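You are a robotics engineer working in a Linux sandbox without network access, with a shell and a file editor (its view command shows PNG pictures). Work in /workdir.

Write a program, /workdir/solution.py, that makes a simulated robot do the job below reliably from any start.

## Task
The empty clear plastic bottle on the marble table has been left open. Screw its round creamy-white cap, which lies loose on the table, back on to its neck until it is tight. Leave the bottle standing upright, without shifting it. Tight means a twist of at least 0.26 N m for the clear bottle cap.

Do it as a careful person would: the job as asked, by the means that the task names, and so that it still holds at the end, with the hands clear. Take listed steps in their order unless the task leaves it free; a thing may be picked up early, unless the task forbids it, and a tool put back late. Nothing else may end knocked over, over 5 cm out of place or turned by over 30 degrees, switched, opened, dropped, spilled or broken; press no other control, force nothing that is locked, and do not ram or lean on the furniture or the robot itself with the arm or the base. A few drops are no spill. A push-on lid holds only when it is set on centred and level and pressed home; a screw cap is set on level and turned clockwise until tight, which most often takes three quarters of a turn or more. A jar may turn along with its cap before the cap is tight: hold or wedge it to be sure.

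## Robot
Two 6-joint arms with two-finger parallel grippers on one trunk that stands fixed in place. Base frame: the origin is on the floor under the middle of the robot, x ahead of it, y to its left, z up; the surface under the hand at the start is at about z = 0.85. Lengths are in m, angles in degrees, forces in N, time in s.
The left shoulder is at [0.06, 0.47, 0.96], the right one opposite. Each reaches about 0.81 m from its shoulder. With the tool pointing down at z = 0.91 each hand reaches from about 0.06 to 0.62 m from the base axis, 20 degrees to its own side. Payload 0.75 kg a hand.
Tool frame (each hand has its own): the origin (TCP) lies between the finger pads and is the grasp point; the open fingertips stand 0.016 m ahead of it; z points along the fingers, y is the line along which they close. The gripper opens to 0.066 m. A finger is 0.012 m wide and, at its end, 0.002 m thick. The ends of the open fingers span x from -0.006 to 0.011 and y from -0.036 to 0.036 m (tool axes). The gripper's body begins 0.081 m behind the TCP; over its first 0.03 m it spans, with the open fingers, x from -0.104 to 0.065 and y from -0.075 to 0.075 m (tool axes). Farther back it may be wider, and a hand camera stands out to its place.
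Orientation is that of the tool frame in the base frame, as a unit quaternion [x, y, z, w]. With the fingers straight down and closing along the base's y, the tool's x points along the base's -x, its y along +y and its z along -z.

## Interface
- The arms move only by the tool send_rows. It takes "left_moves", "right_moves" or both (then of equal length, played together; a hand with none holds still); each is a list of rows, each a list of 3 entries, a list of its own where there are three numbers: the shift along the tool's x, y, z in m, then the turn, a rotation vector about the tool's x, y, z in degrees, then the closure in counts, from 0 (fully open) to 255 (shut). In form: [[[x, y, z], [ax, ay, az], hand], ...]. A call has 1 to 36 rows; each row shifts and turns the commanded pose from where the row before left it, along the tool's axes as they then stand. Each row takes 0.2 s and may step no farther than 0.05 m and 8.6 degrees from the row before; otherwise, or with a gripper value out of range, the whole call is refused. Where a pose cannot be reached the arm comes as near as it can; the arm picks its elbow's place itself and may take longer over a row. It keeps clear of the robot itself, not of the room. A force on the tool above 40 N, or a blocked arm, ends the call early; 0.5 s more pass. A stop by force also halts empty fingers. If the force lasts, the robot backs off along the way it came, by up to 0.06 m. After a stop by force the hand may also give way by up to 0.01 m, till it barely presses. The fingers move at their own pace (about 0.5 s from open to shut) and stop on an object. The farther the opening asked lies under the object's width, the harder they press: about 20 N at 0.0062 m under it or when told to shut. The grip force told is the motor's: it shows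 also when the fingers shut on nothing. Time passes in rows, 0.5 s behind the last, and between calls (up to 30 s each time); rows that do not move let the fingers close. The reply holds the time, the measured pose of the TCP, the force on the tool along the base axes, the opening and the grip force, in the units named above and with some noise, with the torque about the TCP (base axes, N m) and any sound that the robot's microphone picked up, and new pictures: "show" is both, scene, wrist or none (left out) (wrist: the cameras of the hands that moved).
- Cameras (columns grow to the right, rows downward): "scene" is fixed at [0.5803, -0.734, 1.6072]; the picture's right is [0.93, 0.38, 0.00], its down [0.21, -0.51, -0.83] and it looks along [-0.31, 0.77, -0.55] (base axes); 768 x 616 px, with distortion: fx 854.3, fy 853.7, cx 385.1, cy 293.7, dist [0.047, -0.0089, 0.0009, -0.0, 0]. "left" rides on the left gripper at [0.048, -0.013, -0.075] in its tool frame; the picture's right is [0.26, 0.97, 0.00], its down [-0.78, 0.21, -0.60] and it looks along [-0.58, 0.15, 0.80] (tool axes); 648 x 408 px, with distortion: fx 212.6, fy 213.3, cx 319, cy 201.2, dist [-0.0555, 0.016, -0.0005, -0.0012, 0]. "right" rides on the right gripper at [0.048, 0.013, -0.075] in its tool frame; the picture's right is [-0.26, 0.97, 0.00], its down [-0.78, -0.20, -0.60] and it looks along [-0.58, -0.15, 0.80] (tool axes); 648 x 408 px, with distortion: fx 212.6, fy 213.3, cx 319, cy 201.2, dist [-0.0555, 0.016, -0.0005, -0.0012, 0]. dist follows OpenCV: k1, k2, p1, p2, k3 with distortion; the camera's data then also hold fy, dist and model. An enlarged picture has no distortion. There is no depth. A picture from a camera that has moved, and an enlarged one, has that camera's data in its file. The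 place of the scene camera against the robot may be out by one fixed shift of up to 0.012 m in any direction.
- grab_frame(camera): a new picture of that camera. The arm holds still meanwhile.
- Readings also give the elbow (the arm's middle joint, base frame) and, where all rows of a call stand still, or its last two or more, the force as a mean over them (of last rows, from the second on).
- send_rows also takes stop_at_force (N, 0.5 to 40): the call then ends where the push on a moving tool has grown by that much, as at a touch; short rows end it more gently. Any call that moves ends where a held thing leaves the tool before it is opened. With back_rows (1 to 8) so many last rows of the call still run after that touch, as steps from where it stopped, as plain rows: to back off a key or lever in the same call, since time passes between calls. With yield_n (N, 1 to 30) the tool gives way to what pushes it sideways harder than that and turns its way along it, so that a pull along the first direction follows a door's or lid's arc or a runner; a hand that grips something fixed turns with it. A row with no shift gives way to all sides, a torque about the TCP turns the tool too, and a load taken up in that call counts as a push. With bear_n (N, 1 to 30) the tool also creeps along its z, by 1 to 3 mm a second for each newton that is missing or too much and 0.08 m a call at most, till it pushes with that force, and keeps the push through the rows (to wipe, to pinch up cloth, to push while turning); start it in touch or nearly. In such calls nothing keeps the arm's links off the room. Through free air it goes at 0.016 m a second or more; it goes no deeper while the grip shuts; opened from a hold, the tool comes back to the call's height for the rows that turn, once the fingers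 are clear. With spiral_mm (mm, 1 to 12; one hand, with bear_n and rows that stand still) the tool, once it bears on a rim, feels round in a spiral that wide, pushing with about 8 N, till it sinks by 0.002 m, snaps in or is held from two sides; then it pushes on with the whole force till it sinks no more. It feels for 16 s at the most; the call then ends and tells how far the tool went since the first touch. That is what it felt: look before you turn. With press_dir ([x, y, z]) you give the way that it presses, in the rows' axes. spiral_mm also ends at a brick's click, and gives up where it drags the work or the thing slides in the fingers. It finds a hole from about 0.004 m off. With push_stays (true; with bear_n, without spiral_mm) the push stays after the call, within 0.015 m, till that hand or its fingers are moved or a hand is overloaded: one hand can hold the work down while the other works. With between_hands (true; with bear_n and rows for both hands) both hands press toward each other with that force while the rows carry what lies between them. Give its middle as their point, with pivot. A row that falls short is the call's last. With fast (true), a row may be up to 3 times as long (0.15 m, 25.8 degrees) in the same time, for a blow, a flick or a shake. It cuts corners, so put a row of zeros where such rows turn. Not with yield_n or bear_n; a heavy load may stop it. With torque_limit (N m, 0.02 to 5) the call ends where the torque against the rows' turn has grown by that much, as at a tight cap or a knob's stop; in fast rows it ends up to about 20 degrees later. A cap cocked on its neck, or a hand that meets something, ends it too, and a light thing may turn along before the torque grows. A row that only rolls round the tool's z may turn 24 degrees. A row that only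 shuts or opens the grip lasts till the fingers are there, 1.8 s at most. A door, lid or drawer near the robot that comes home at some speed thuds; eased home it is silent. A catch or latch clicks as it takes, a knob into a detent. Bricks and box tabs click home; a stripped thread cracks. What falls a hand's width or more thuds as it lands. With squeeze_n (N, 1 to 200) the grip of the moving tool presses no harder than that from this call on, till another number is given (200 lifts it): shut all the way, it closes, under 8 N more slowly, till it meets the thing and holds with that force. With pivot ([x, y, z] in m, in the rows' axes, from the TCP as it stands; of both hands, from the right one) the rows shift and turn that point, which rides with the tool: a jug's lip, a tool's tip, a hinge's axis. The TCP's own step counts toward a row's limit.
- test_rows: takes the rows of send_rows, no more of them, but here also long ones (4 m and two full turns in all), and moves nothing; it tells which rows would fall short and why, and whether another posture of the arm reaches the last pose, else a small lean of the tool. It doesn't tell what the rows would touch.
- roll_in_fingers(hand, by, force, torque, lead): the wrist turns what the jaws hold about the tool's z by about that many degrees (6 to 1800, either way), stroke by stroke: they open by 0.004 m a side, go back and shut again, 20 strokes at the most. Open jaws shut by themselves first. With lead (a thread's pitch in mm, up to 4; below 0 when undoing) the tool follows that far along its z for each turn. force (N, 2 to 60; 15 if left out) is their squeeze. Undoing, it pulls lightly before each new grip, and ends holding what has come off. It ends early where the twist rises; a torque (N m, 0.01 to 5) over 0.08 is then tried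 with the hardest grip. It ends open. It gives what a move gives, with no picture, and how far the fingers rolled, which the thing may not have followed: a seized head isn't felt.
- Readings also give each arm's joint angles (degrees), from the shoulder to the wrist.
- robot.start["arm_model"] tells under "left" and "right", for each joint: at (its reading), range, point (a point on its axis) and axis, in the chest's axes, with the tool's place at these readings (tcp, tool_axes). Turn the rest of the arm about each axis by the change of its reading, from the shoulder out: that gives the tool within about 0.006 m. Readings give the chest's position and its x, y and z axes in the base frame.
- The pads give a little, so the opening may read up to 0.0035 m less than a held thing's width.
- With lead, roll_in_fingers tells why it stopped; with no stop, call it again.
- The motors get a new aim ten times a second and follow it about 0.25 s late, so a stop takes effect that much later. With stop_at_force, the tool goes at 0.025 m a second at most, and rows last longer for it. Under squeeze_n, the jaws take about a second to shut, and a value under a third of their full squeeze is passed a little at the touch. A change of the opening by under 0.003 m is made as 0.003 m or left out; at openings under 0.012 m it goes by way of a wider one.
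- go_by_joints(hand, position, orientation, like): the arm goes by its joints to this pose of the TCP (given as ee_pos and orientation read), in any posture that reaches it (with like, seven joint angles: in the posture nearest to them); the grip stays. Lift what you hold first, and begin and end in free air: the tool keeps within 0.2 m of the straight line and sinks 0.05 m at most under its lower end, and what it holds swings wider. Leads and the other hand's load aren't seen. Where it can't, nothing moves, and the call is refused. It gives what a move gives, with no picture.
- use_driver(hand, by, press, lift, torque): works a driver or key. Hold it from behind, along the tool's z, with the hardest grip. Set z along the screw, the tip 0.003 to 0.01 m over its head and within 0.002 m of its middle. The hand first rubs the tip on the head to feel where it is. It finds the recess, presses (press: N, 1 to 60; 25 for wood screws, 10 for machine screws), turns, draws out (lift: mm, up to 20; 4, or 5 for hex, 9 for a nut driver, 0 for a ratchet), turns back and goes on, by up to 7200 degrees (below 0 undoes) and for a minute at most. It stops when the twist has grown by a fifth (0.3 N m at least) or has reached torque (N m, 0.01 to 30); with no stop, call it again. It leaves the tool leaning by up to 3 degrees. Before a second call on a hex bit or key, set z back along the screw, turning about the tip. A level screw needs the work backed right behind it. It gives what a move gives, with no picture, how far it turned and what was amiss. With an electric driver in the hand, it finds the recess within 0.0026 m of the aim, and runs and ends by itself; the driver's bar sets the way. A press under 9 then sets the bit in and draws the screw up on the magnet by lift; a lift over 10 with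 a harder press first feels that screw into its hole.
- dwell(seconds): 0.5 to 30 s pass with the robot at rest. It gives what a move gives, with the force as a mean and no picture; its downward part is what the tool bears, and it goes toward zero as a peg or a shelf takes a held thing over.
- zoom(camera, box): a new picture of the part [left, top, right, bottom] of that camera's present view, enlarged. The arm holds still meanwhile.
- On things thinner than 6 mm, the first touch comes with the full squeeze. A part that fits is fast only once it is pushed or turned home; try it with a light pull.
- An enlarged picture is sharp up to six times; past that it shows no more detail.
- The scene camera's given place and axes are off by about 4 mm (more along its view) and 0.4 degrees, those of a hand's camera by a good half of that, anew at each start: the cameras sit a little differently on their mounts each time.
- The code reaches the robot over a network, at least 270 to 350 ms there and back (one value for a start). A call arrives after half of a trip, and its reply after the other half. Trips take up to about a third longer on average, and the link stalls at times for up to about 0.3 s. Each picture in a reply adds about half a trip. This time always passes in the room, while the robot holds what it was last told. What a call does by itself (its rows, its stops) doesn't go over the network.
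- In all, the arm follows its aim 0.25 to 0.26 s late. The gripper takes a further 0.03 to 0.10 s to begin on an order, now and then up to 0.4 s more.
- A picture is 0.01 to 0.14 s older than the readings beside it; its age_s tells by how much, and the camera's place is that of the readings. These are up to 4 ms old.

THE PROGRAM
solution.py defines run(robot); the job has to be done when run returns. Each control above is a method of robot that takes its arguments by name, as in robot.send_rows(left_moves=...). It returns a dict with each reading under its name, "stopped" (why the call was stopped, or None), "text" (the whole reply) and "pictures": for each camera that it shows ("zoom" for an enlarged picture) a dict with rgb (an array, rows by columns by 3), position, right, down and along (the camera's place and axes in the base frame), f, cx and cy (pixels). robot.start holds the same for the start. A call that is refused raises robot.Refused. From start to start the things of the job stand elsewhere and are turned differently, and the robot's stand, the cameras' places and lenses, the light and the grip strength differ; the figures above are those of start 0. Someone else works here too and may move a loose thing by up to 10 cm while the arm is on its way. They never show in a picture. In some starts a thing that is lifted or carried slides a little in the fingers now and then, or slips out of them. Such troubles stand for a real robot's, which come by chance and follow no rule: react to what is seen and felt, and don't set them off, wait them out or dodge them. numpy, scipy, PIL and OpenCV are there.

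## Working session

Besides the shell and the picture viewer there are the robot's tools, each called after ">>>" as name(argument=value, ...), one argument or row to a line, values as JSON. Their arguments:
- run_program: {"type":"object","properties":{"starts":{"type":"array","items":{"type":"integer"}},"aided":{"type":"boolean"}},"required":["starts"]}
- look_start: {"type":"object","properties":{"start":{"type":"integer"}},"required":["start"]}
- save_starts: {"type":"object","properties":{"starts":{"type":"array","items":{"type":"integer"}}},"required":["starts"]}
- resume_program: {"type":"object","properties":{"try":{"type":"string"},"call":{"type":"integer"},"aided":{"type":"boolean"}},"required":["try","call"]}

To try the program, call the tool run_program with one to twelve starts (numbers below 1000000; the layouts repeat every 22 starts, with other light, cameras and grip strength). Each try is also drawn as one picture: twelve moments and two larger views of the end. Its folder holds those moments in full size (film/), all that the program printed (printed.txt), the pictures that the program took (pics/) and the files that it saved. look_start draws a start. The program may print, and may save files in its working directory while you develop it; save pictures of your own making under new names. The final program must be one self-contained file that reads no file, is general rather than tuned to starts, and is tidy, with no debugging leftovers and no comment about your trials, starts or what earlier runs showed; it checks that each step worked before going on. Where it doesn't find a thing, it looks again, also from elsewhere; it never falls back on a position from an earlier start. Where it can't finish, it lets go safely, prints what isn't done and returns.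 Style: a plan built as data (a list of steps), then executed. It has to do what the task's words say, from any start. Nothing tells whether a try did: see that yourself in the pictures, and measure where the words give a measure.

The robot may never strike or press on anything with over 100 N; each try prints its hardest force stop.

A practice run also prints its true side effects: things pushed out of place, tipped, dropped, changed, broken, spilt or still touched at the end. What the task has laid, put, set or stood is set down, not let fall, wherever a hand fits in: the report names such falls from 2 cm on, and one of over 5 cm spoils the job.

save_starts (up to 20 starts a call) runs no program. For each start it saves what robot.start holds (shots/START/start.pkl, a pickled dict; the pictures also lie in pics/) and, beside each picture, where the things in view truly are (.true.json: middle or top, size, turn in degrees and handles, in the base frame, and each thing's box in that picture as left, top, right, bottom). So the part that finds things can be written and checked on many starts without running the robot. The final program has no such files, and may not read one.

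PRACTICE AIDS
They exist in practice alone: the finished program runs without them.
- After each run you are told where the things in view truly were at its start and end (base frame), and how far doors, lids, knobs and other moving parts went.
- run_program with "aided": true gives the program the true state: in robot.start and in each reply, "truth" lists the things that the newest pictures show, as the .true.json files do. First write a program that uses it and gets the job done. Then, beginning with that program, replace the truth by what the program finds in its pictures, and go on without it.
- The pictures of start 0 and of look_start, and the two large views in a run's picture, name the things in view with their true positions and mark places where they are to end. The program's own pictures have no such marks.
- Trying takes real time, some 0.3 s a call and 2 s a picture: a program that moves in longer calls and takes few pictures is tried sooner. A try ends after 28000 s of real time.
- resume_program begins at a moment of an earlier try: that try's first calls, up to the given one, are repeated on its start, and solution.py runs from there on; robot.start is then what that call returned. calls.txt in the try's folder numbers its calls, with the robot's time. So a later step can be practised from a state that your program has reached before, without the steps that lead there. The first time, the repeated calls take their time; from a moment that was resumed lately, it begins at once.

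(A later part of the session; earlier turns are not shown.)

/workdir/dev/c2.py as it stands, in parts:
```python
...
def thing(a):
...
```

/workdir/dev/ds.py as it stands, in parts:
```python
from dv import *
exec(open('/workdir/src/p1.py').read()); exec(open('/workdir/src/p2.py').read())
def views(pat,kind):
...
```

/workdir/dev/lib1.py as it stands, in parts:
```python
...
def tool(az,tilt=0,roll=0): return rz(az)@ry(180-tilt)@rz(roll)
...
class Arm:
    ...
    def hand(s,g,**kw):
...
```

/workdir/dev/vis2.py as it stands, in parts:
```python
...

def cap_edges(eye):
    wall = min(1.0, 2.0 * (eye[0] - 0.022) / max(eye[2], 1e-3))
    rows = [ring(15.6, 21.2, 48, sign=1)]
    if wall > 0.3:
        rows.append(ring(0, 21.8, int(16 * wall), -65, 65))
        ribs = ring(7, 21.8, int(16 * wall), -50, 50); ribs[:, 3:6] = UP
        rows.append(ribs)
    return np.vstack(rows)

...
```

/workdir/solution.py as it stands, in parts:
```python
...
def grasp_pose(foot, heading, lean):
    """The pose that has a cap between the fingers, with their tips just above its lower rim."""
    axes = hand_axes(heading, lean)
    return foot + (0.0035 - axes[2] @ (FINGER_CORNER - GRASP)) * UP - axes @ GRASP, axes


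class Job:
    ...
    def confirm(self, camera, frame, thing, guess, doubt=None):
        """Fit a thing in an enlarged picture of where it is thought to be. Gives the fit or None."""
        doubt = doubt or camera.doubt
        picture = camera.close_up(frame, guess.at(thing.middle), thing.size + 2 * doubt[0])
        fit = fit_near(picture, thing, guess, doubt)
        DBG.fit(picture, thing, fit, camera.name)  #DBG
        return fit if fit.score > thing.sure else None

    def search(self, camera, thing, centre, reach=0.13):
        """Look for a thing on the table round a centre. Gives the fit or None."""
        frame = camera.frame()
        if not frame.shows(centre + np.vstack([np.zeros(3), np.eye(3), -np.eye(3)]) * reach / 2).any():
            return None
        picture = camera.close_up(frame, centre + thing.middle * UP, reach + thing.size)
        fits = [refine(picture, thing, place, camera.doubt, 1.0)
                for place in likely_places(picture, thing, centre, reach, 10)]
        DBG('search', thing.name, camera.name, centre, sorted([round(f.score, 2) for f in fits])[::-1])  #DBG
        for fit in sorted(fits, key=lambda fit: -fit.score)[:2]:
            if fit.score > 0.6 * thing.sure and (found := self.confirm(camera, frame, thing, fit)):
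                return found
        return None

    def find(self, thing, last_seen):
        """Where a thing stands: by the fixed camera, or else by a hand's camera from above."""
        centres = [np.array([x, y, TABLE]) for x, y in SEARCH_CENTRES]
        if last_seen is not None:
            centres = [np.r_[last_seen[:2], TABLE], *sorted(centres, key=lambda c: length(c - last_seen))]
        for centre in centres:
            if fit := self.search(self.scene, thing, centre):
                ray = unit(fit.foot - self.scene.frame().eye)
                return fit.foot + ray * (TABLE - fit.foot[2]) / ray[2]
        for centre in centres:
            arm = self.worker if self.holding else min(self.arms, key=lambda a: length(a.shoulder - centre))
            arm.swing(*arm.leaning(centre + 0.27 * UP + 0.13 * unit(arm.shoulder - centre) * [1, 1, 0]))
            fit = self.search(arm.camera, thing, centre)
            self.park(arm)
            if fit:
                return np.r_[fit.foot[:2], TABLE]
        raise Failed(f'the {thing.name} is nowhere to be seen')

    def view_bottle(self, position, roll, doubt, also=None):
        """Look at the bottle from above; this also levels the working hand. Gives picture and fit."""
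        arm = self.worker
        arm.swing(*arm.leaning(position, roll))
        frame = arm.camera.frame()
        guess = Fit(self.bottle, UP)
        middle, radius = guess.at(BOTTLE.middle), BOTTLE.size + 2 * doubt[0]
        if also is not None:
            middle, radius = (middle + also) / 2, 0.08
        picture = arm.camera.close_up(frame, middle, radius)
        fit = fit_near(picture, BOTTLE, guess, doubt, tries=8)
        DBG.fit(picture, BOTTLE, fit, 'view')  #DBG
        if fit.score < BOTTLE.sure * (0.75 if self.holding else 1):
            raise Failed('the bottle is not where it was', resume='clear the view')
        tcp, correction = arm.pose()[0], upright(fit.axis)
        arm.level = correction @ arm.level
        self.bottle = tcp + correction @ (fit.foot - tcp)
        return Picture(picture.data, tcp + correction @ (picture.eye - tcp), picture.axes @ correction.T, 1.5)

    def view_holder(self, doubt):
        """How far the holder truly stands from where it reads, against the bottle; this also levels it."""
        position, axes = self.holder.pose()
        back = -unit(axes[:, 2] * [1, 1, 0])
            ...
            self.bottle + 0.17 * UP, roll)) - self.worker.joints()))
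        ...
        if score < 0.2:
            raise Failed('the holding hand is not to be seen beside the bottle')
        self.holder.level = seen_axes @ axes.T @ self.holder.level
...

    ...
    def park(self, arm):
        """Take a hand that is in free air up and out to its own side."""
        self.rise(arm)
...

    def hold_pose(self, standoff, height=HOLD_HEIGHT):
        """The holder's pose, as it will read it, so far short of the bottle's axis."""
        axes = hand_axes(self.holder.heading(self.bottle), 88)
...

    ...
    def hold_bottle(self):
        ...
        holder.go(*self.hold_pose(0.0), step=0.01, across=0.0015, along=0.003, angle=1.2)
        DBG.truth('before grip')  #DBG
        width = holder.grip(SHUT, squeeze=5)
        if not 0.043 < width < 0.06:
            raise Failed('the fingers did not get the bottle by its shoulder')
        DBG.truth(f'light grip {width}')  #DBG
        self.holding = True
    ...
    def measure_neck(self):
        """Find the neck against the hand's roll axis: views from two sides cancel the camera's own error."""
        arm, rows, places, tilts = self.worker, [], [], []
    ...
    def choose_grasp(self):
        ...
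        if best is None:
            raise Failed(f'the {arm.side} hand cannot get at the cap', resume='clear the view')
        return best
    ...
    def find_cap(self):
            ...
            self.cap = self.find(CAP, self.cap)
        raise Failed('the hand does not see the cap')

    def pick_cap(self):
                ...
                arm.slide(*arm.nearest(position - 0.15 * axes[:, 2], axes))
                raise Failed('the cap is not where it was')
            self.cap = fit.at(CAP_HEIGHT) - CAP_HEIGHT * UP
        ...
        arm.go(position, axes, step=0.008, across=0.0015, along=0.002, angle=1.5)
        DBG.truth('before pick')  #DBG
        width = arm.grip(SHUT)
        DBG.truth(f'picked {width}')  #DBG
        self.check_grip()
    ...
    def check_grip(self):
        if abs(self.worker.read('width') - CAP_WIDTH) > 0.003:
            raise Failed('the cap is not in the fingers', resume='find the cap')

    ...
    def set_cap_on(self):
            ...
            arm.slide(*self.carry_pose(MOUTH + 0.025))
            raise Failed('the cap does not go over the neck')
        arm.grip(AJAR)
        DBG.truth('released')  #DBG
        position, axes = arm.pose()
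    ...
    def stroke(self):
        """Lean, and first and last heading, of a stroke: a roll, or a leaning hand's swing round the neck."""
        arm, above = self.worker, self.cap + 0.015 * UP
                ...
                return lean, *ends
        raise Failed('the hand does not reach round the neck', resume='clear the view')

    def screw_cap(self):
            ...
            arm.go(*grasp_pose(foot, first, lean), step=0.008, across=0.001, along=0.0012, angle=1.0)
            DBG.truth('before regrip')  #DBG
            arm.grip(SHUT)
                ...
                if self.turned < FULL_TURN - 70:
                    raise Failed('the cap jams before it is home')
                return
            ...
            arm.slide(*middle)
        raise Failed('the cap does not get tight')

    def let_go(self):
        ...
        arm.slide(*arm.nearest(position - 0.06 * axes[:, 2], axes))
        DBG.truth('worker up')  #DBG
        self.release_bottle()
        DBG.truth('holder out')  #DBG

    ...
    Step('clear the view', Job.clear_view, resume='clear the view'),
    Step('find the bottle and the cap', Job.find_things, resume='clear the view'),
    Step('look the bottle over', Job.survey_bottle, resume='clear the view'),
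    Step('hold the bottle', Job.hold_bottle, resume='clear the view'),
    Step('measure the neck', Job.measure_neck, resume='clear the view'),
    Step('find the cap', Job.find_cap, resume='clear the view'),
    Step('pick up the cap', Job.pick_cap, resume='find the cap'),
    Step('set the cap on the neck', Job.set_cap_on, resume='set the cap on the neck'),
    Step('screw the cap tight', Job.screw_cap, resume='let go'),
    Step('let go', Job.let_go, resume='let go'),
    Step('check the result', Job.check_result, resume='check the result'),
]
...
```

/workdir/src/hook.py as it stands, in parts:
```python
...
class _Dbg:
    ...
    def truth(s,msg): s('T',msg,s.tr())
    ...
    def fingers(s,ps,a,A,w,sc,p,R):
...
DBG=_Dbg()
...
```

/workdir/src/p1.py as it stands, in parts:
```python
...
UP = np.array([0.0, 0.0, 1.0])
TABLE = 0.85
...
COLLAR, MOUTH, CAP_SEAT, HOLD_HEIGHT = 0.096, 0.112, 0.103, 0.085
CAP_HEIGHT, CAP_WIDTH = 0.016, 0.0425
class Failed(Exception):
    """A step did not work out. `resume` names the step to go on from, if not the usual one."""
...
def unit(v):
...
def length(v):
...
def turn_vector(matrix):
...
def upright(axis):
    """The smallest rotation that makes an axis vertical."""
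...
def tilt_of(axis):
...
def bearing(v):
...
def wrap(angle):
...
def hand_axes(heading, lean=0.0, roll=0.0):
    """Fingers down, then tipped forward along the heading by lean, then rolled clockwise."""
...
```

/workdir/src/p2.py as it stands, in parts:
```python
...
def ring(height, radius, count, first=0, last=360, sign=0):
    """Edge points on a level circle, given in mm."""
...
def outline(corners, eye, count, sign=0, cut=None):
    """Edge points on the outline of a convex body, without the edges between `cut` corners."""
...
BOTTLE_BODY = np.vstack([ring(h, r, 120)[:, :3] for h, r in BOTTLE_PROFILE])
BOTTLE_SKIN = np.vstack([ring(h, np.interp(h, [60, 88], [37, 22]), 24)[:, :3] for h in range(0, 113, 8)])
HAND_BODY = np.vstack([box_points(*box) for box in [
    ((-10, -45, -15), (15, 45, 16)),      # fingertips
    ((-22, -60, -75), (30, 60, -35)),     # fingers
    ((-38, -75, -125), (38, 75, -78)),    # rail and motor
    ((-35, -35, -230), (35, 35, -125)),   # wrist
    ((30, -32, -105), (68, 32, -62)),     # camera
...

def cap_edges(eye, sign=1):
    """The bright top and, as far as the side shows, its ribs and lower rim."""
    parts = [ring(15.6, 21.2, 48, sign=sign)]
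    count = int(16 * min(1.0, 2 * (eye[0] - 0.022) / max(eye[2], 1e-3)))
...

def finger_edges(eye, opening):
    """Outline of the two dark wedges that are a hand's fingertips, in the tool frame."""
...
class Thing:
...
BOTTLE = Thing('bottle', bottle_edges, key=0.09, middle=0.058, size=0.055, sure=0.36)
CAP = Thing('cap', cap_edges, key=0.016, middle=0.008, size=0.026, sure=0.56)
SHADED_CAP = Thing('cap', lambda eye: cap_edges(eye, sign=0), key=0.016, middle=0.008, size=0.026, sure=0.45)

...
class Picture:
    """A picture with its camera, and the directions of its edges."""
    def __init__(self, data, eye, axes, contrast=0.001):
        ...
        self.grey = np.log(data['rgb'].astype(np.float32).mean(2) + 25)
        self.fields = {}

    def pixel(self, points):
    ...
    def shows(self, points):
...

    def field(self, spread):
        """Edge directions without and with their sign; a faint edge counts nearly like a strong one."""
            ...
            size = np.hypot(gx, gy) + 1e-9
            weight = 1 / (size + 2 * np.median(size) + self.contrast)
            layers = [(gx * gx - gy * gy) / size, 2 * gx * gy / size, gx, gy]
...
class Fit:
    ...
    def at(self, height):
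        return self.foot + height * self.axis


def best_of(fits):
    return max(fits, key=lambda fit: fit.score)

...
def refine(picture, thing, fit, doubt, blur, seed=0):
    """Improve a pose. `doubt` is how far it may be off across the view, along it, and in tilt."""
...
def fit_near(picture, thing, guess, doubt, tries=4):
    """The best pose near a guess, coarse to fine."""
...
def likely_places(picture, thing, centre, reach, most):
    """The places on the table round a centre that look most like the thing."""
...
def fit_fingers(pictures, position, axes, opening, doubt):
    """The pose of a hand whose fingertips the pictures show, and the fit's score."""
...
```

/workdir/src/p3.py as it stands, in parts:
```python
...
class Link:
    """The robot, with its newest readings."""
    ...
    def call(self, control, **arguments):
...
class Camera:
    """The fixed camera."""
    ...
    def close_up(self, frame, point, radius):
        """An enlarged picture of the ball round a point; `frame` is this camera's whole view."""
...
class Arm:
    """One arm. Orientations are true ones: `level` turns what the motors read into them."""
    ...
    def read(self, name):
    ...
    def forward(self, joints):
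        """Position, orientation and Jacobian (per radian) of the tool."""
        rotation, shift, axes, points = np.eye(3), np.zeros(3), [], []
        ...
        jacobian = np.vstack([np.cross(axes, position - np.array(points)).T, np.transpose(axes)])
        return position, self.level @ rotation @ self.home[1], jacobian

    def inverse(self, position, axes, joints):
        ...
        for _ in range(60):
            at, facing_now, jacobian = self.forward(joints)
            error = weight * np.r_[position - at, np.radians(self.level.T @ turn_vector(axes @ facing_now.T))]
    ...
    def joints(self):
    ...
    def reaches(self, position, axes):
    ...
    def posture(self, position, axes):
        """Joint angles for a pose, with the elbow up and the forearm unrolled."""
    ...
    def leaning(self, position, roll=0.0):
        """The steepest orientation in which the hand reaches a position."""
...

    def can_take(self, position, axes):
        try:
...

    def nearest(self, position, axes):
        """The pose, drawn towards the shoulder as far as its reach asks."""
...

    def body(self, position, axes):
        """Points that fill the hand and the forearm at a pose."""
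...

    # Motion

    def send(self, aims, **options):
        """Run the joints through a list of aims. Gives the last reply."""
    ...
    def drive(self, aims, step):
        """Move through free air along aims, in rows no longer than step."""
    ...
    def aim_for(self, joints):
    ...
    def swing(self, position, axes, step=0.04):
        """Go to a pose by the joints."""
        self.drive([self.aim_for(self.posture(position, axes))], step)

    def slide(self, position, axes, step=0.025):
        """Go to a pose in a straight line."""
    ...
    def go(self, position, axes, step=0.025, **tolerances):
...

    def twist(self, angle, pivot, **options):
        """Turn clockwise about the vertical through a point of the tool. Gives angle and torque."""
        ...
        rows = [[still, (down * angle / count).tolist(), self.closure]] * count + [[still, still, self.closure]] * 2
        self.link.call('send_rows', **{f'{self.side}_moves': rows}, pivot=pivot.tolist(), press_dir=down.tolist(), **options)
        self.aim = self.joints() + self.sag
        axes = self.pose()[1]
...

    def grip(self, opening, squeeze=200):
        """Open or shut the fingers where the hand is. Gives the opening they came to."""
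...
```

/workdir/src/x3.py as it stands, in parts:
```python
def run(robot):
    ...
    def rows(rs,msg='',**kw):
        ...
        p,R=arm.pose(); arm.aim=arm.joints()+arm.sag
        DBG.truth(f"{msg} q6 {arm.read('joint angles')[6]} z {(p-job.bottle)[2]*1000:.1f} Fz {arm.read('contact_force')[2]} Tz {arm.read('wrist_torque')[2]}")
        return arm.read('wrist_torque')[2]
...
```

```bash
cd /workdir && python - <<'EOF'
s=open('src/p2.py').read()
s=s.replace("ring(15.6, 21.2, 48, sign=sign)","ring(15.6, 21.2, 48, sign=1)").replace("def cap_edges(eye, sign=1):","def cap_edges(eye):")
s=s.replace('''def finger_edges''','''def near_cap_edges(eye):
    """Outline and near top edge, for close views in which the hand shades the cap."""
    parts = [outline(CAP_BODY, eye, 96)]
    if eye[0] > 0.03:
        parts.append(ring(15.5, 21.0, 24, -60, 60))
    return np.vstack(parts)


def finger_edges''')
s=s.replace("BOTTLE_SKIN =","CAP_BODY = np.vstack([ring(h, r, 120)[:, :3] for h, r in [(0, 21.8), (1, 21.5), (15, 21.4), (16, 20.4)]])\nBOTTLE_SKIN =")
s=s.replace("SHADED_CAP = Thing('cap', lambda eye: cap_edges(eye, sign=0), key=0.016, middle=0.008, size=0.026, sure=0.45)","NEAR_CAP = Thing('cap', near_cap_edges, key=0.016, middle=0.008, size=0.026, sure=0.38)")
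s=s.replace('''        self.fields = {}
''','''        self.fields, self.mask = {}, np.ones_like(self.grey)
''')
s=s.replace('''    def field(self''','''    def hide(self, points):
        """Leave out the edges of a convex thing that stands in the way."""
        hull = cv2.convexHull(self.pixel(points)).round().astype(np.int32)
        cv2.fillConvexPoly(self.mask, hull, 0)
        cv2.polylines(self.mask, [hull], True, 0, 9)

    def field(self''')
s=s.replace("weight = 1 / (size","weight = self.mask / (size")
s=s.replace('''        return self.foot + height * self.axis
''','''        return self.foot + height * self.axis

    def points(self, body):
        return self.foot + body @ upright(self.axis)
''')
open('src/p2.py','w').write(s)

s=open('src/p3.py').read()
s=s.replace('''        """Position, orientation and Jacobian (per radian) of the tool."""''','''        """Position, orientation and Jacobian (per radian) of the tool, and where the joints are."""''')
s=s.replace("self.home[1], jacobian\n","self.home[1], jacobian, points\n").replace("at, facing_now, jacobian = self.forward(joints)","at, facing_now, jacobian, _ = self.forward(joints)")
a=s.index("    def can_take"); b=s.index("    def nearest")
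s=s[:a]+s[b:]
a=s.index("    def body"); b=s.index("    # Motion")
s=s[:a]+'''    def body(self, joints):
        """Points that fill the hand and the forearm in a posture."""
        position, axes, _, points = self.forward(joints)
        forearm = np.linspace(position - self.WRIST * axes[:, 2], points[2], 12)
        rods = [forearm + offset for offset in 0.035 * np.vstack([np.eye(3), -np.eye(3)])]
        return np.vstack([position + HAND_BODY @ axes.T, *rods])

'''+s[b:]
s=s.replace('''        self.drive([self.aim_for(self.posture(position, axes))], step)
''','''        joints = self.posture(position, axes)
        if joints[4] * self.aim[4] > 0:
            return self.drive([self.aim_for(joints)], step)
        # The wrist bends through straight on the way, which rows of poses cannot describe.
        reply = self.link.call('go_by_joints', hand=self.side, position=position.tolist(), like=np.insert(joints, 2, 0).tolist(),
                               orientation=Rotation.from_matrix(self.level.T @ axes).as_quat().tolist())
        DBG('by joints', joints, self.joints(), reply['time_s'])  #DBG
        if reply['stopped']:
            self.aim = self.joints()
            raise Failed(f'the {self.side} hand was stopped on its way')
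        self.aim = joints
''')
s=s.replace("pivot=pivot.tolist(), press_dir=down.tolist(), **options)","pivot=pivot.tolist(),\n                       press_dir=(np.sign(angle) * down).tolist(), **options)")
s=s.replace("squeeze=200","squeeze=20")
open('src/p3.py','w').write(s)
EOF
cat > src/p4.py <<'EOF'
# ---------------------------------------------------------------- the job

OPEN, AJAR, SHUT = 0.066, 0.057, 0.0
GRASP = np.array([0.0, 0.0, 0.012])            # the point of the tool that goes on the cap's axis
FINGER_CORNER = np.array([0.011, 0.0, 0.016])  # the lowest point of a leaning finger
PITCH, THREAD = 0.004, 270                     # the thread's lead per turn, and its least length
TWIST = 0.36                                   # N m beyond free running; tight is 0.26
SEARCH_CENTRES = [(0.36, 0.0), (0.56, 0.0), (0.3, 0.24), (0.3, -0.24), (0.52, 0.24), (0.52, -0.24)]


def grasp_pose(foot, heading, lean):
    """The pose that has a cap between the fingers, with their tips just above its lower rim."""
    axes = hand_axes(heading, lean)
    return foot + (0.0035 - axes[2] @ (FINGER_CORNER - GRASP)) * UP - axes @ GRASP, axes


class Job:
    def __init__(self, robot):
        self.link = Link(robot)
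        self.arms = [Arm(self.link, side) for side in ('left', 'right')]
        self.scene = Camera(self.link, 'scene')
        self.worker, self.holder = self.arms
        self.bottle = self.cap = None  # where their feet are
        self.holding = False           # whether the holder has the bottle

    # Looking

    def confirm(self, camera, frame, thing, guess, doubt=None):
        """Fit a thing in an enlarged picture of where it is thought to be. Gives the fit or None."""
        doubt = doubt or camera.doubt
        picture = camera.close_up(frame, guess.at(thing.middle), thing.size + 2 * doubt[0])
        fit = fit_near(picture, thing, guess, doubt, tries=6)
        DBG.fit(picture, thing, fit, camera.name)  #DBG
        return fit if fit.score > thing.sure else None

    def search(self, camera, thing, centre, reach=0.13):
        """Look for a thing on the table round a centre. Gives the fit or None."""
        frame = camera.frame()
        if not frame.shows(centre + np.vstack([np.zeros(3), np.eye(3), -np.eye(3)]) * reach / 2).any():
            return None
        picture = camera.close_up(frame, centre + thing.middle * UP, reach + thing.size)
        fits = [refine(picture, thing, place, camera.doubt, 1.0)
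                for place in likely_places(picture, thing, centre, reach, 10)]
        DBG('search', thing.name, camera.name, centre, sorted([round(f.score, 2) for f in fits])[::-1][:5])  #DBG
        for fit in sorted(fits, key=lambda fit: -fit.score)[:2]:
            if fit.score > 0.6 * thing.sure and (found := self.confirm(camera, frame, thing, fit)):
                return found
        return None

    def find(self, thing, last_seen):
        """Where a thing stands: by the fixed camera, or else by a hand's camera from above."""
        centres = [np.array([x, y, TABLE]) for x, y in SEARCH_CENTRES]
        if last_seen is not None:
            centres = [np.r_[last_seen[:2], TABLE], *sorted(centres, key=lambda c: length(c - last_seen))]
        for centre in centres:
            if fit := self.search(self.scene, thing, centre):
                ray = unit(fit.foot - self.scene.frame().eye)
                return fit.foot + ray * (TABLE - fit.foot[2]) / ray[2]
        for centre in centres:
            arm = self.worker if self.holding else min(self.arms, key=lambda a: length(a.shoulder - centre))
            arm.swing(*arm.leaning(centre + 0.27 * UP + 0.13 * unit(arm.shoulder - centre) * [1, 1, 0]))
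            fit = self.search(arm.camera, thing, centre)
            self.park(arm)
            if fit:
                return np.r_[fit.foot[:2], TABLE]
        raise Failed(f'the {thing.name} is nowhere to be seen')

    def view_bottle(self, doubt, also=None, hidden=None):
        """Look at the bottle from above; this also levels the working hand. Gives the picture."""
        arm = self.worker
        guess = Fit(self.bottle, UP)
        middle, radius = guess.at(BOTTLE.middle), BOTTLE.size + 2 * doubt[0]
        if also is not None:
            middle, radius = (middle + also) / 2, 0.08
        picture = arm.camera.close_up(arm.camera.frame(), middle, radius)
        if hidden is not None:
            picture.hide(hidden)
        fit = fit_near(picture, BOTTLE, guess, doubt, tries=8)
        DBG.fit(picture, BOTTLE, fit, 'view')  #DBG
        if fit.score < BOTTLE.sure * (0.7 if self.holding else 1):
            raise Failed('the bottle is not where it was', resume='clear the view')
        tcp, correction = arm.pose()[0], upright(fit.axis)
        arm.level = correction @ arm.level
        self.bottle = tcp + correction @ (fit.foot - tcp)
        return Picture(picture.data, tcp + correction @ (picture.eye - tcp), picture.axes @ correction.T, 1.5)

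    def view_holder(self, doubt):
        """How far the holder truly stands from where it reads, against the bottle; this also levels it."""
        arm = self.worker
        position, axes = self.holder.pose()
        back = -unit(axes[:, 2] * [1, 1, 0])
        middle_roll = wrap(arm.heading(self.bottle) + 180 - bearing(back))
        poses = [arm.leaning(self.bottle + 0.17 * UP + 0.02 * back, roll)
                 for roll in np.clip([middle_roll - 50, middle_roll + 50], -165, 165)]
        pictures, feet = [], []
        for pose in sorted(poses, key=lambda pose: length(arm.posture(*pose) - arm.joints())):
            arm.swing(*pose)
            pictures.append(self.view_bottle((0.003, 0.003, 1.0), also=position))
            feet.append(self.bottle)
        self.bottle = np.mean(feet, 0)
        for picture, foot in zip(pictures, feet):
            picture.eye = picture.eye + self.bottle - foot
        seen, seen_axes, score = fit_fingers(pictures, position + self.offset, axes, self.holder.read('width'), doubt)
        DBG.fingers(pictures, seen, seen_axes, self.holder.read('width'), score, position, axes)  #DBG
        if score < 0.18:
            raise Failed('the holding hand is not to be seen beside the bottle')
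        self.holder.level = seen_axes @ axes.T @ self.holder.level
        self.offset = seen - position

    def view_cap(self, doubt):
        """Look at the cap from close by, and note where it is. Gives the fit or None."""
        camera = self.worker.camera
        fit = self.confirm(camera, camera.frame(), NEAR_CAP, Fit(self.cap, UP), doubt)
        if fit:
            self.cap = fit.at(CAP_HEIGHT / 2) - CAP_HEIGHT / 2 * UP
        return fit

    def view_carried(self):
        """See how the cap lies in the fingers. Gives its pose in the base frame."""
        arm = self.worker
        self.check_grip()
        position, axes = arm.pose()
        guess, frame = Fit(position + axes @ self.carried.foot, axes @ self.carried.axis), arm.camera.frame()
        fit = (self.confirm(arm.camera, frame, NEAR_CAP, guess, (0.002, 0.002, 3.0))
               or self.confirm(arm.camera, frame, NEAR_CAP, guess, (0.005, 0.005, 8.0)) or guess)
        self.carried = Fit(axes.T @ (fit.foot - position), axes.T @ fit.axis)
        DBG('carried', self.carried.at(0.008), np.degrees(np.arcsin(self.carried.axis[:2])))  #DBG
        return fit

    def check_grip(self):
        if abs(self.worker.read('width') - CAP_WIDTH) > 0.003:
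            raise Failed('the cap is not in the fingers', resume='find the cap')

    # Moving about

    def rise(self, arm):
        position, axes = arm.pose()
        if position[2] < TABLE + 0.19:
            arm.slide(*arm.nearest(np.r_[position[:2], TABLE + 0.2], axes))

    def park(self, arm):
        """Take a hand that is in free air up and out to its own side."""
        self.rise(arm)
        arm.swing(*arm.leaning(np.array([0.24, 0.6 * arm.shoulder[1], TABLE + 0.27])))

    def release_bottle(self):
        """If the holder is at the bottle: stop pressing, open, and back out along the fingers."""
        holder = self.holder
        position, axes = holder.pose()
        if tilt_of(-axes[:, 2]) > 75 and position[2] < TABLE + 0.14:
            for _ in range(4):
                if holder.closure and holder.read('contact_force')[2] > 2:
                    holder.shift(0.004 * UP)
                    DBG.truth(f'unload {holder.pose()[0]} {holder.read("contact_force")}')  #DBG
            holder.grip(OPEN)
            DBG.truth(f'holder open {holder.pose()[0]} {holder.read("contact_force")}')  #DBG
            axes = holder.pose()[1]
            position = position + 0.008 * UP
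            holder.go(position, axes, across=0.004, along=0.006, angle=3.0)
            DBG.truth(f'holder up {holder.pose()[0]} {holder.read("contact_force")}')  #DBG
            holder.slide(position - 0.07 * axes[:, 2] + 0.01 * UP, axes, step=0.012)
            holder.slide(position - 0.14 * axes[:, 2] + 0.07 * UP, axes)
        self.holding = False

    def hold_pose(self, standoff, height=HOLD_HEIGHT):
        """The holder's pose, as it will read it, so far short of the bottle's axis."""
        axes = hand_axes(self.holder.heading(self.bottle), 88)
        return self.bottle + height * UP - standoff * unit(axes[:, 2] * [1, 1, 0]) - self.offset, axes

    def lookout(self):
        """Where the carried cap leaves the hand's camera a view of the neck."""
        return self.bottle + (MOUTH + 0.03) * UP + 0.025 * unit((self.bottle - self.worker.shoulder) * [1, 1, 0])

    def carry_pose(self, foot):
        """The pose that holds the carried cap level at a place."""
        lean = np.degrees(np.arctan2(-self.carried.axis[0], -self.carried.axis[2]))
        for more in range(0, 40, 2):
            axes = hand_axes(self.worker.heading(self.bottle), lean + more)
            position = foot + CAP_HEIGHT / 2 * UP - axes @ self.carried.at(CAP_HEIGHT / 2)
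            if self.worker.reaches(position, axes):
                break
        return position, axes

    def carried_height(self):
        position, axes = self.worker.pose()
        return (position + axes @ self.carried.at(CAP_HEIGHT / 2) - self.bottle)[2] - CAP_HEIGHT / 2

    def choose_grasp(self):
        """Heading and lean, as steep as may be, that reach cap and neck and keep clear of bottle and holder."""
        arm, found = self.worker, []
        others = cKDTree(np.vstack([self.bottle + BOTTLE_SKIN, self.offset + self.holder.body(self.holder.joints())]))
        options = [(lean + abs(swivel) / 8, arm.heading(self.cap) - swivel, lean)
                   for lean in range(0, 46, 3) for swivel in range(-160, 161, 20)]
        for cost, heading, lean in sorted(options):
            position, axes = grasp_pose(self.cap, heading, lean)
            way_in = [(position - back * axes[:, 2], axes) for back in (0.03, 0)]
            if all(arm.reaches(*pose) for pose in [*way_in, grasp_pose(self.lookout(), arm.heading(self.bottle), lean)]):
                try:
                    room = min(others.query(arm.body(arm.posture(*pose)))[0].min() for pose in way_in)
                except Failed:
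                    continue
                found += [(room - cost / 4000, heading, lean)] * int(room > 0.008)
                if room > 0.022:
                    break
        if not found:
            raise Failed(f'the {arm.side} hand cannot get at the cap', resume='clear the view')
        DBG('grasp', max(found), arm.heading(self.cap))  #DBG
        return max(found)[1:]

    def roll_range(self):
        """The rolls that keep the working hand's camera mount away from the holder's."""
        return (-165, -5) if self.worker.side == 'left' else (5, 165)

    def stroke(self):
        """Lean, and first and last heading, of a stroke: a roll, or a leaning hand's swing round the neck."""
        arm, above = self.worker, self.cap + 0.016 * UP
        for lean in range(0, 50, 2):
            ends = arm.heading(self.cap) - np.array((-40, 40) if lean else self.roll_range())
            if all(arm.reaches(*grasp_pose(above, heading, lean)) for heading in ends):
                return lean, *ends
        raise Failed('the hand does not reach round the neck', resume='clear the view')

    def take_seated_cap(self, heading, lean):
        """Come down round the cap on the neck and shut the fingers."""
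        arm = self.worker
        arm.slide(*grasp_pose(self.cap + 0.016 * UP, heading, lean))
        fit = self.view_cap((0.002, 0.002, 2.0))
        if not fit or tilt_of(fit.axis) > 8:
            raise Failed('the cap does not sit level on the neck', resume='find the cap')
        arm.go(*grasp_pose(self.cap, heading, lean), step=0.008, across=0.001, along=0.0015, angle=1.0)
        DBG.truth('before regrip')  #DBG
        arm.grip(SHUT)
        self.check_grip()

    def leave_seated_cap(self):
        arm = self.worker
        arm.grip(AJAR)
        position, axes = arm.pose()
        arm.slide(position + 0.016 * UP, axes)

    # The steps

    def clear_view(self):
        self.rise(self.worker)
        self.release_bottle()
        for arm in (self.worker, self.holder):
            self.park(arm)

    def find_things(self):
        self.bottle = self.find(BOTTLE, self.bottle)
        self.cap = self.find(CAP, self.cap)

        def strain(arm):
            return max(length(arm.shoulder - self.bottle), length(arm.shoulder - self.cap) - 0.13)
        self.worker, self.holder = sorted(self.arms, key=strain)
        self.offset = np.zeros(3)

    def survey_bottle(self):
        for height, doubt in ((0.21, (0.01, 0.006, 3.0)), (0.17, (0.003, 0.003, 1.0))):
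            self.worker.swing(*self.worker.leaning(self.bottle + height * UP))
            self.view_bottle(doubt)

    def hold_bottle(self):
        holder = self.holder
        holder.swing(*self.hold_pose(0.19, 0.2))
        holder.slide(*self.hold_pose(0.075, HOLD_HEIGHT + 0.02))
        self.view_holder(0.01)
        holder.go(*self.hold_pose(0.04), across=0.002, along=0.004, angle=1.5)
        self.view_holder(0.002)
        holder.go(*self.hold_pose(0.0), step=0.01, across=0.0015, along=0.003, angle=1.2)
        DBG.truth('before grip')  #DBG
        width = holder.grip(SHUT, squeeze=5)
        DBG.truth(f'light grip {width}')  #DBG
        if not 0.043 < width < 0.06:
            raise Failed('the fingers did not get the bottle by its shoulder')
        self.holding = True
        width = holder.grip(SHUT)
        holder.send([holder.aim] * 8, bear_n=4, press_dir=[1, 0, 0], push_stays=True)
        DBG.truth(f'pressed {holder.read("width")} {holder.pose()[0]} {holder.read("contact_force")}')  #DBG

    def measure_neck(self):
        """Find the neck against the hand's roll axis: views from two sides cancel the camera's own error."""
        arm, rows, places, levels = self.worker, [], [], []
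        for roll in self.roll_range():
            arm.swing(*arm.leaning(self.bottle + 0.15 * UP, roll))
            self.view_bottle((0.003, 0.002, 1.0))
            rows.append(np.c_[np.eye(3), -arm.pose()[1][:, :2]])
            places.append(self.bottle)
            levels.append(arm.level)
        solution = np.linalg.lstsq(np.vstack(rows), np.concatenate(places), rcond=None)[0]
        self.bottle = solution[:3]
        arm.camera.shift[:2] += solution[3:]
        DBG('neck', solution, turn_vector(levels[0]), turn_vector(levels[1]))  #DBG
        arm.level = self.neck_level = Rotation.from_matrix(np.array(levels)).mean().as_matrix()

    def find_cap(self):
        arm = self.worker
        arm.grip(OPEN)
        self.rise(arm)
        for _ in range(2):
            arm.swing(*arm.leaning(self.cap + 0.18 * UP + 0.05 * unit((arm.shoulder - self.cap) * [1, 1, 0])))
            if fit := self.search(arm.camera, CAP, self.cap):
                self.cap = fit.at(CAP_HEIGHT) - CAP_HEIGHT * UP
                return
            self.park(arm)
            self.cap = self.find(CAP, self.cap)
        raise Failed('the hand does not see the cap')

    def pick_cap(self):
        arm = self.worker
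        heading, lean = self.choose_grasp()
        position, axes = grasp_pose(self.cap, heading, lean)
        above = arm.nearest(position - 0.15 * axes[:, 2], axes)
        arm.swing(*above)
        for distance, doubt in ((0.04, (0.005, 0.005, 2.0)), (0.018, (0.002, 0.002, 2.0))):
            arm.slide(*arm.nearest(position - distance * axes[:, 2], axes))
            if not self.view_cap(doubt):
                arm.slide(*above)
                raise Failed('the cap is not where it was')
            position, axes = grasp_pose(self.cap, heading, lean)
        arm.go(position, axes, step=0.008, across=0.0015, along=0.002, angle=1.5)
        DBG.truth('before pick')  #DBG
        width = arm.grip(SHUT)
        DBG.truth(f'picked {width}')  #DBG
        self.check_grip()
        position, axes = arm.pose()
        self.carried = Fit(axes.T @ (self.cap - position), axes.T @ UP)
        arm.slide(position - 0.03 * axes[:, 2], axes)
        DBG.truth('lifted')  #DBG
        self.view_carried()
        arm.slide(*above)
        DBG.truth('up')  #DBG

    def set_cap_on(self):
        arm = self.worker
        arm.swing(*self.carry_pose(self.lookout()))
        DBG.truth('over')  #DBG
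        self.view_bottle((0.004, 0.004, 1.5), hidden=self.view_carried().points(CAP_BODY))
        arm.go(*self.carry_pose(self.bottle + (MOUTH + 0.004) * UP), step=0.01)
        DBG.truth('hover')  #DBG
        down = (arm.pose()[1].T @ -UP).tolist()
        arm.send([arm.aim] * 12, bear_n=3, press_dir=down)
        self.view_carried()
        DBG.truth(f'down {self.carried_height():.4f}')  #DBG
        if self.carried_height() > CAP_SEAT + 0.004:
            arm.send([arm.aim] * 10, bear_n=5, spiral_mm=5, press_dir=down)
            self.view_carried()
            DBG.truth(f'spiral {self.carried_height():.4f}')  #DBG
        if self.carried_height() > CAP_SEAT + 0.004:
            arm.slide(*self.carry_pose(self.bottle + (MOUTH + 0.025) * UP))
            raise Failed('the cap does not go over the neck')
        position, axes = arm.pose()
        self.cap, self.turned = position + axes @ self.carried.foot, 0.0
        self.leave_seated_cap()
        DBG.truth('released')  #DBG
        arm.level = self.neck_level

    def screw_cap(self):
        arm, free, twists = self.worker, [], [0.0]
        lean, first, last = self.stroke()
        DBG('stroke', lean, first, last)  #DBG
        while self.turned < 3 * THREAD:
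            self.take_seated_cap(first, lean)
            left, tight = first - last, False
            while left > 3 and not tight:
                if self.turned > THREAD - 45 or twists[-1] > 0.12:
                    angle, torque = arm.twist(4, GRASP, bear_n=4)
                else:
                    angle, torque = arm.twist(min(left, 24), GRASP, bear_n=4, torque_limit=0.25)
                    free.append(torque)
                left, self.turned = left - max(angle, 2), self.turned + angle
                twists.append(torque - min(np.median(free), 0.2))
                tight = np.mean(twists[-2:]) > TWIST or twists[-1] > TWIST + 0.12
                DBG.truth(f'turned {self.turned:.0f} torque {torque:.2f} twist {twists[-1]:.2f} holder {self.holder.read("wrist_torque")[2]}')  #DBG
            self.leave_seated_cap()
            if tight:
                if self.turned < THREAD - 70:
                    raise Failed('the cap jams before it is home')
                return
        raise Failed('the cap does not get tight')

    def let_go(self):
        arm = self.worker
        position, axes = arm.pose()
        arm.slide(*arm.nearest(position - 0.04 * axes[:, 2], axes))
        DBG.truth('worker up')  #DBG
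        self.release_bottle()
        DBG.truth('holder out')  #DBG

    def check_result(self):
        self.worker.grip(OPEN)
        fit = self.view_cap((0.004, 0.003, 2.0))
        self.park(self.worker)
        self.park(self.holder)
        DBG.truth('end')  #DBG


# ---------------------------------------------------------------- the plan

@dataclass(frozen=True)
class Step:
    name: str
    action: Callable
    resume: str  # the step to go on from if this one fails


PLAN = [
    Step('clear the view', Job.clear_view, resume='clear the view'),
    Step('find the bottle and the cap', Job.find_things, resume='clear the view'),
    Step('look the bottle over', Job.survey_bottle, resume='clear the view'),
    Step('hold the bottle', Job.hold_bottle, resume='clear the view'),
    Step('measure the neck', Job.measure_neck, resume='clear the view'),
    Step('find the cap', Job.find_cap, resume='clear the view'),
    Step('pick up the cap', Job.pick_cap, resume='find the cap'),
    Step('set the cap on the neck', Job.set_cap_on, resume='set the cap on the neck'),
    Step('screw the cap tight', Job.screw_cap, resume='let go'),
    Step('let go', Job.let_go, resume='let go'),
    Step('check the result', Job.check_result, resume='check the result'),
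]
EOF
python - <<'EOF'
s=open('/workdir/src/p3.py').read()
s=s.replace('''    def twist(self''','''    def shift(self, by):
        """Move the aim of a hand that is held fast."""
        row = [(self.pose()[1].T @ by).tolist(), [0, 0, 0], self.closure]
        self.link.call('send_rows', **{f'{self.side}_moves': [row] + [[[0, 0, 0], *row[1:]]] * 2})
        self.aim = self.joints() + self.sag

    def twist(self''')
open('/workdir/src/p3.py','w').write(s)
EOF
dev/mk x1
cat > dev/sm.py <<'EOF'
import sys,glob,re,pickle,numpy as np
for d in sorted(glob.glob(f'/workdir/runs/{sys.argv[1]}*'),key=lambda d:int(d.split('start')[1])):
    try: T=open(d+'/log.txt').read().split('\n')
    except Exception: continue
    def tr(l):
        m=re.search(r'tle\[(.*?)\] y(\S+) t(\d+) cap\[(.*?)\] y(\S+) t(\d+)',l)
        return (np.array(eval(m[1])),float(m[2]),int(m[3]),np.array(eval(m[4])),float(m[5]),int(m[6])) if m else None
    o=[d.split('/')[-1]]; b0=None; y0=None; tw=[]
    for l in T:
        t=tr(l); w=l.split()
        if ' fingers ' in l: o.append('F'+w[2])
        if 'T before grip' in l and t: b0=t[0]
        if 'light grip' in l: o.append(f'w{float(w[4])*1000:.0f}')
        if ' grasp ' in l: o.append('g'+','.join(re.findall(r'-?\d+\.?\d*',l.split('grasp')[1].replace('float64',''))[i][:5] for i in (0,2)))
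        if 'T hover' in l and t: o.append('hov'+str(((t[3]-t[0]-[0,0,.068])*1000).round().astype(int).tolist()).replace(' ','')+f't{t[5]}')
        if 'T down' in l or 'T spiral' in l: o.append(f'{w[2][0]}{float(w[3])*1000:.0f}'+(f'/{(t[3][2]-t[0][2])*1000+48:.0f}t{t[5]}' if t else ''))
        if 'T released' in l and t: y0=t[4]-t[1]; o.append(f'rel t{t[5]}')
        if ' stroke ' in l: o.append('lean'+w[2])
        if 'T turned' in l: tw.append((w[3],w[7]))
        if 'FAILED' in l: o.append('!!'+l.split('FAILED')[1][:45]+'|')
        if 'passed its limit' in l: o.append('!!FORCE'+w[0])
        if 'out of reach' in l: o.append('!!REACH'+w[0])
        if 'T worker up' in l and t and b0 is not None: o.append(f'sh{np.linalg.norm(t[0]-b0)*1000:.0f}')
        if 'T end' in l:
            o.append(f'turned {tw[-1][0] if tw else None} tw {[x[1] for x in tw[-3:]]}'.replace("'",''))
            if t and y0 is not None: o.append(f'true {(y0-t[4]+t[1])%360:.0f} z{t[3][2]} t{t[2]} sh{np.linalg.norm(t[0]-b0)*1000:.0f}')
    print(' '.join(o))
EOF
```

```text
1100 solution.py
```

>>> run_program(
  starts=[1,2,3,4,5,20],
  aided=true,
)

```text
start 1: the program ran to its end; ended at 284 s after 173 calls; force stops 0; side effects: none; picture: runs/022_start1/film.png
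truly, at the start (base frame, m): clear bottle middle [0.268, -0.018, 0.906], turned -8.0 degrees; clear bottle cap middle [0.47, -0.04, 0.858], turned -90.0 degrees; scale tare button middle [0.544, 0.015, 0.869], slid to -0.0 (shut 0.0, open 0.002); clean paper cup middle [0.55, 0.25, 0.892], turned -80.0 degrees; steel plate middle [0.583, -0.253, 0.864], turned -90.0 degrees; steel plate middle [0.583, -0.252, 0.86], turned -90.0 degrees; clean paper cup middle [0.54, 0.345, 0.892], turned -125.0 degrees; scale middle [0.63, 0.07, 0.859], turned -90.0 degrees; mint-stained paper cup middle [0.544, -0.416, 0.892], turned -90.0 degrees; short stirring stick middle [0.55, -0.419, 0.896], turned -3.0 degrees
truly, at the end (base frame, m): clear bottle middle [0.266, -0.024, 0.906], turned -10.0 degrees; clear bottle cap middle [0.266, -0.024, 0.957], turned 9.0 degrees; clean paper cup middle [0.54, 0.345, 0.892], turned -125.0 degrees; clean paper cup middle [0.55, 0.25, 0.892], turned -80.0 degrees; short stirring stick middle [0.55, -0.419, 0.896], turned -3.0 degrees; mint-stained paper cup middle [0.544, -0.416, 0.892], turned -90.0 degrees; clean paper cup middle [0.55, 0.44, 0.892], turned -40.0 degrees; steel plate middle [0.583, -0.253, 0.864], turned -90.0 degrees; steel plate middle [0.583, -0.252, 0.86], turned -90.0 degrees
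truly, parts that move: scale tare button slides from 0 (shut) to 2 (open) mm: -0 at the start, -0 to -0 on the way, -0 at the end
FAILED set the cap on the neck : the cap does not go over the neck
FAILED set the cap on the neck : the cap does not go over the neck

start 2: the program ran to its end; ended at 230 s after 182 calls; force stops 0; side effects: clear bottle/cap on the floor; picture: runs/022_start2/film.png
truly, at the start (base frame, m): clear bottle middle [0.288, -0.084, 0.906], turned -102.0 degrees; clear bottle cap middle [0.47, 0.06, 0.858], turned -90.0 degrees; short stirring stick middle [0.55, -0.319, 0.896], turned -3.0 degrees; mint-stained paper cup middle [0.544, -0.316, 0.892], turned -90.0 degrees; steel plate middle [0.583, -0.153, 0.864], turned -90.0 degrees; steel plate middle [0.583, -0.152, 0.86], turned -90.0 degrees; scale tare button middle [0.544, 0.115, 0.869], slid to -0.0 (shut 0.0, open 0.002); purple-stained paper cup middle [0.643, -0.283, 0.892], turned -90.0 degrees; orange-stained paper cup middle [0.637, -0.356, 0.892], turned -90.0 degrees; marbled stirring stick middle [0.691, -0.324, 0.906], turned 157.0 degrees; cream-stained stirring stick middle [0.659, -0.415, 0.903], turned 179.0 degrees; white-tipped stirring stick middle [0.704, -0.316, 0.896], turned 142.0 degrees; pink-smeared stirring stick middle [0.726, -0.251, 0.913], turned 161.0 degrees; pink-stained paper cup middle [0.703, -0.324, 0.892], turned -90.0 degrees; scale middle [0.63, 0.17, 0.859], turned -90.0 degrees; cream-stained paper cup middle [0.671, -0.42, 0.892], turned -90.0 degrees
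truly, at the end (base frame, m): clear bottle middle [0.291, -0.086, 0.906], turned -102.0 degrees; short stirring stick middle [0.55, -0.319, 0.896], turned -3.0 degrees; mint-stained paper cup middle [0.544, -0.316, 0.892], turned -90.0 degrees; clean paper cup middle [0.55, 0.35, 0.892], turned -80.0 degrees; clean paper cup middle [0.54, 0.445, 0.892], turned -125.0 degrees; scale tare button middle [0.544, 0.115, 0.869], slid to -0.0 (shut 0.0, open 0.002); steel plate middle [0.583, -0.153, 0.864], turned -90.0 degrees
truly, parts that move: scale tare button slides from 0 (shut) to 2 (open) mm: -0 at the start, -0 to -0 on the way, -0 at the end
FAILED set the cap on the neck : the cap does not go over the neck
FAILED set the cap on the neck : the bottle is not where it was
FAILED find the bottle and the cap : the right hand was stopped on its way
FAILED find the bottle and the cap : the cap is nowhere to be seen

start 3: the program ran to its end; ended at 329 s after 221 calls; force stops 0; side effects: none; picture: runs/022_start3/film.png
truly, at the start (base frame, m): clear bottle middle [0.425, -0.131, 0.906], turned 148.0 degrees; clear bottle cap middle [0.52, -0.04, 0.858], turned -90.0 degrees; scale tare button middle [0.594, 0.015, 0.869], slid to -0.0 (shut 0.0, open 0.002); short stirring stick middle [0.6, -0.419, 0.896], turned -3.0 degrees; mint-stained paper cup middle [0.594, -0.416, 0.892], turned -90.0 degrees; clean paper cup middle [0.6, 0.25, 0.892], turned -80.0 degrees; steel plate middle [0.633, -0.253, 0.864], turned -90.0 degrees; steel plate middle [0.633, -0.252, 0.86], turned -90.0 degrees; clean paper cup middle [0.59, 0.345, 0.892], turned -125.0 degrees; scale middle [0.68, 0.07, 0.859], turned -90.0 degrees
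truly, at the end (base frame, m): clear bottle middle [0.373, -0.18, 0.906], turned 152.0 degrees; clear bottle cap middle [0.373, -0.18, 0.957], turned -58.0 degrees; clean paper cup middle [0.59, 0.345, 0.892], turned -125.0 degrees; clean paper cup middle [0.6, 0.25, 0.892], turned -80.0 degrees
truly, parts that move: scale tare button slides from 0 (shut) to 2 (open) mm: -0 at the start, -0 to -0 on the way, -0 at the end
FAILED pick up the cap : the right hand cannot get at the cap
FAILED look the bottle over : the bottle is not where it was

start 4: the program ran to its end; ended at 239 s after 187 calls; force stops 0; side effects: clear bottle/cap is still touched; picture: runs/022_start4/film.png
truly, at the start (base frame, m): clear bottle middle [0.365, 0.073, 0.906], turned 77.0 degrees; clear bottle cap middle [0.47, 0.06, 0.858], turned -90.0 degrees; scale tare button middle [0.544, 0.115, 0.869], slid to -0.0 (shut 0.0, open 0.002); steel plate middle [0.583, -0.153, 0.864], turned -90.0 degrees; clean paper cup middle [0.55, 0.35, 0.892], turned -80.0 degrees; steel plate middle [0.583, -0.152, 0.86], turned -90.0 degrees; clean paper cup middle [0.54, 0.445, 0.892], turned -125.0 degrees; mint-stained paper cup middle [0.545, -0.316, 0.892], turned -90.0 degrees; scale middle [0.63, 0.17, 0.859], turned -90.0 degrees
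truly, at the end (base frame, m): clear bottle middle [0.369, 0.075, 0.906], turned 77.0 degrees; scale tare button middle [0.544, 0.115, 0.869], slid to -0.0 (shut 0.0, open 0.002); mint-stained paper cup middle [0.545, -0.316, 0.892], turned -90.0 degrees; clear bottle cap middle [0.079, 0.347, 0.853], turned 133.0 degrees; clean paper cup middle [0.55, 0.35, 0.892], turned -80.0 degrees; scale middle [0.63, 0.17, 0.859], turned -90.0 degrees
truly, parts that move: scale tare button slides from 0 (shut) to 2 (open) mm: -0 at the start, -0 to -0 on the way, -0 at the end
FAILED set the cap on the neck : the cap does not go over the neck
FAILED set the cap on the neck : the bottle is not where it was
FAILED find the bottle and the cap : the cap is nowhere to be seen
FAILED find the bottle and the cap : the left hand was stopped on its way

start 5: the program ran to its end; ended at 258 s after 185 calls; force stops 0; side effects: clear bottle is still touched; picture: runs/022_start5/film.png
truly, at the start (base frame, m): clear bottle middle [0.354, -0.072, 0.906], turned 2.0 degrees; clear bottle cap middle [0.47, -0.04, 0.858], turned -90.0 degrees; scale tare button middle [0.544, 0.015, 0.869], slid to -0.0 (shut 0.0, open 0.002); steel plate middle [0.583, -0.253, 0.864], turned -90.0 degrees; steel plate middle [0.583, -0.252, 0.86], turned -90.0 degrees; clean paper cup middle [0.55, 0.25, 0.892], turned -80.0 degrees; short stirring stick middle [0.55, -0.419, 0.896], turned -3.0 degrees; mint-stained paper cup middle [0.545, -0.416, 0.892], turned -90.0 degrees; scale middle [0.63, 0.07, 0.859], turned -90.0 degrees; clean paper cup middle [0.54, 0.345, 0.892], turned -125.0 degrees; purple-stained paper cup middle [0.643, -0.383, 0.892], turned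 -90.0 degrees
truly, at the end (base frame, m): clear bottle middle [0.355, 0.01, 0.906], turned 2.0 degrees; clear bottle cap middle [0.47, -0.04, 0.858], turned -90.0 degrees; scale tare button middle [0.544, 0.015, 0.869], slid to -0.0 (shut 0.0, open 0.002); scale middle [0.63, 0.07, 0.859], turned -90.0 degrees; clean paper cup middle [0.55, 0.25, 0.892], turned -80.0 degrees; steel plate middle [0.583, -0.253, 0.864], turned -90.0 degrees; steel plate middle [0.583, -0.252, 0.86], turned -90.0 degrees; clean paper cup middle [0.54, 0.345, 0.892], turned -125.0 degrees; clean stirring stick middle [0.675, 0.27, 0.855], turned -88.0 degrees; clean stirring stick middle [0.693, 0.267, 0.855], turned -90.0 degrees; clean stirring stick middle [0.711, 0.272, 0.855], turned -92.0 degrees; stick tray middle [0.72, 0.27, 0.856], turned -90.0 degrees; clean stirring stick middle [0.729, 0.271, 0.855], turned -89.0 degrees
truly, parts that move: scale tare button slides from 0 (shut) to 2 (open) mm: -0 at the start, -0 to -0 on the way, -0 at the end
FAILED look the bottle over : the bottle is not where it was
FAILED pick up the cap : the left hand cannot get at the cap
FAILED pick up the cap : the left hand cannot get at the cap
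FAILED pick up the cap : the left hand cannot get at the cap

start 20: the program ran to its end; ended at 248 s after 164 calls; force stops 0; side effects: none; picture: runs/022_start20/film.png
truly, at the start (base frame, m): clear bottle middle [0.395, 0.004, 0.906], turned 99.0 degrees; clear bottle cap middle [0.47, 0.11, 0.858], turned -90.0 degrees; scale tare button middle [0.544, 0.165, 0.869], slid to -0.0 (shut 0.0, open 0.002); steel plate middle [0.583, -0.103, 0.864], turned -90.0 degrees; steel plate middle [0.583, -0.102, 0.86], turned -90.0 degrees; clean paper cup middle [0.55, 0.4, 0.892], turned -80.0 degrees; scale middle [0.63, 0.22, 0.859], turned -90.0 degrees; short stirring stick middle [0.55, -0.269, 0.896], turned -3.0 degrees; mint-stained paper cup middle [0.544, -0.266, 0.892], turned -90.0 degrees; clean paper cup middle [0.54, 0.495, 0.892], turned -125.0 degrees; purple-stained paper cup middle [0.643, -0.233, 0.892], turned -90.0 degrees
truly, at the end (base frame, m): clear bottle middle [0.406, 0.003, 0.906], turned 100.0 degrees; clear bottle cap middle [0.406, 0.003, 0.957], turned -26.0 degrees; short stirring stick middle [0.55, -0.269, 0.896], turned -3.0 degrees; mint-stained paper cup middle [0.544, -0.266, 0.892], turned -90.0 degrees; clean paper cup middle [0.55, 0.4, 0.892], turned -80.0 degrees; scale tare button middle [0.544, 0.165, 0.869], slid to -0.0 (shut 0.0, open 0.002); clean paper cup middle [0.54, 0.495, 0.892], turned -125.0 degrees
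truly, parts that move: scale tare button slides from 0 (shut) to 2 (open) mm: -0 at the start, -0 to -0 on the way, -0 at the end
```

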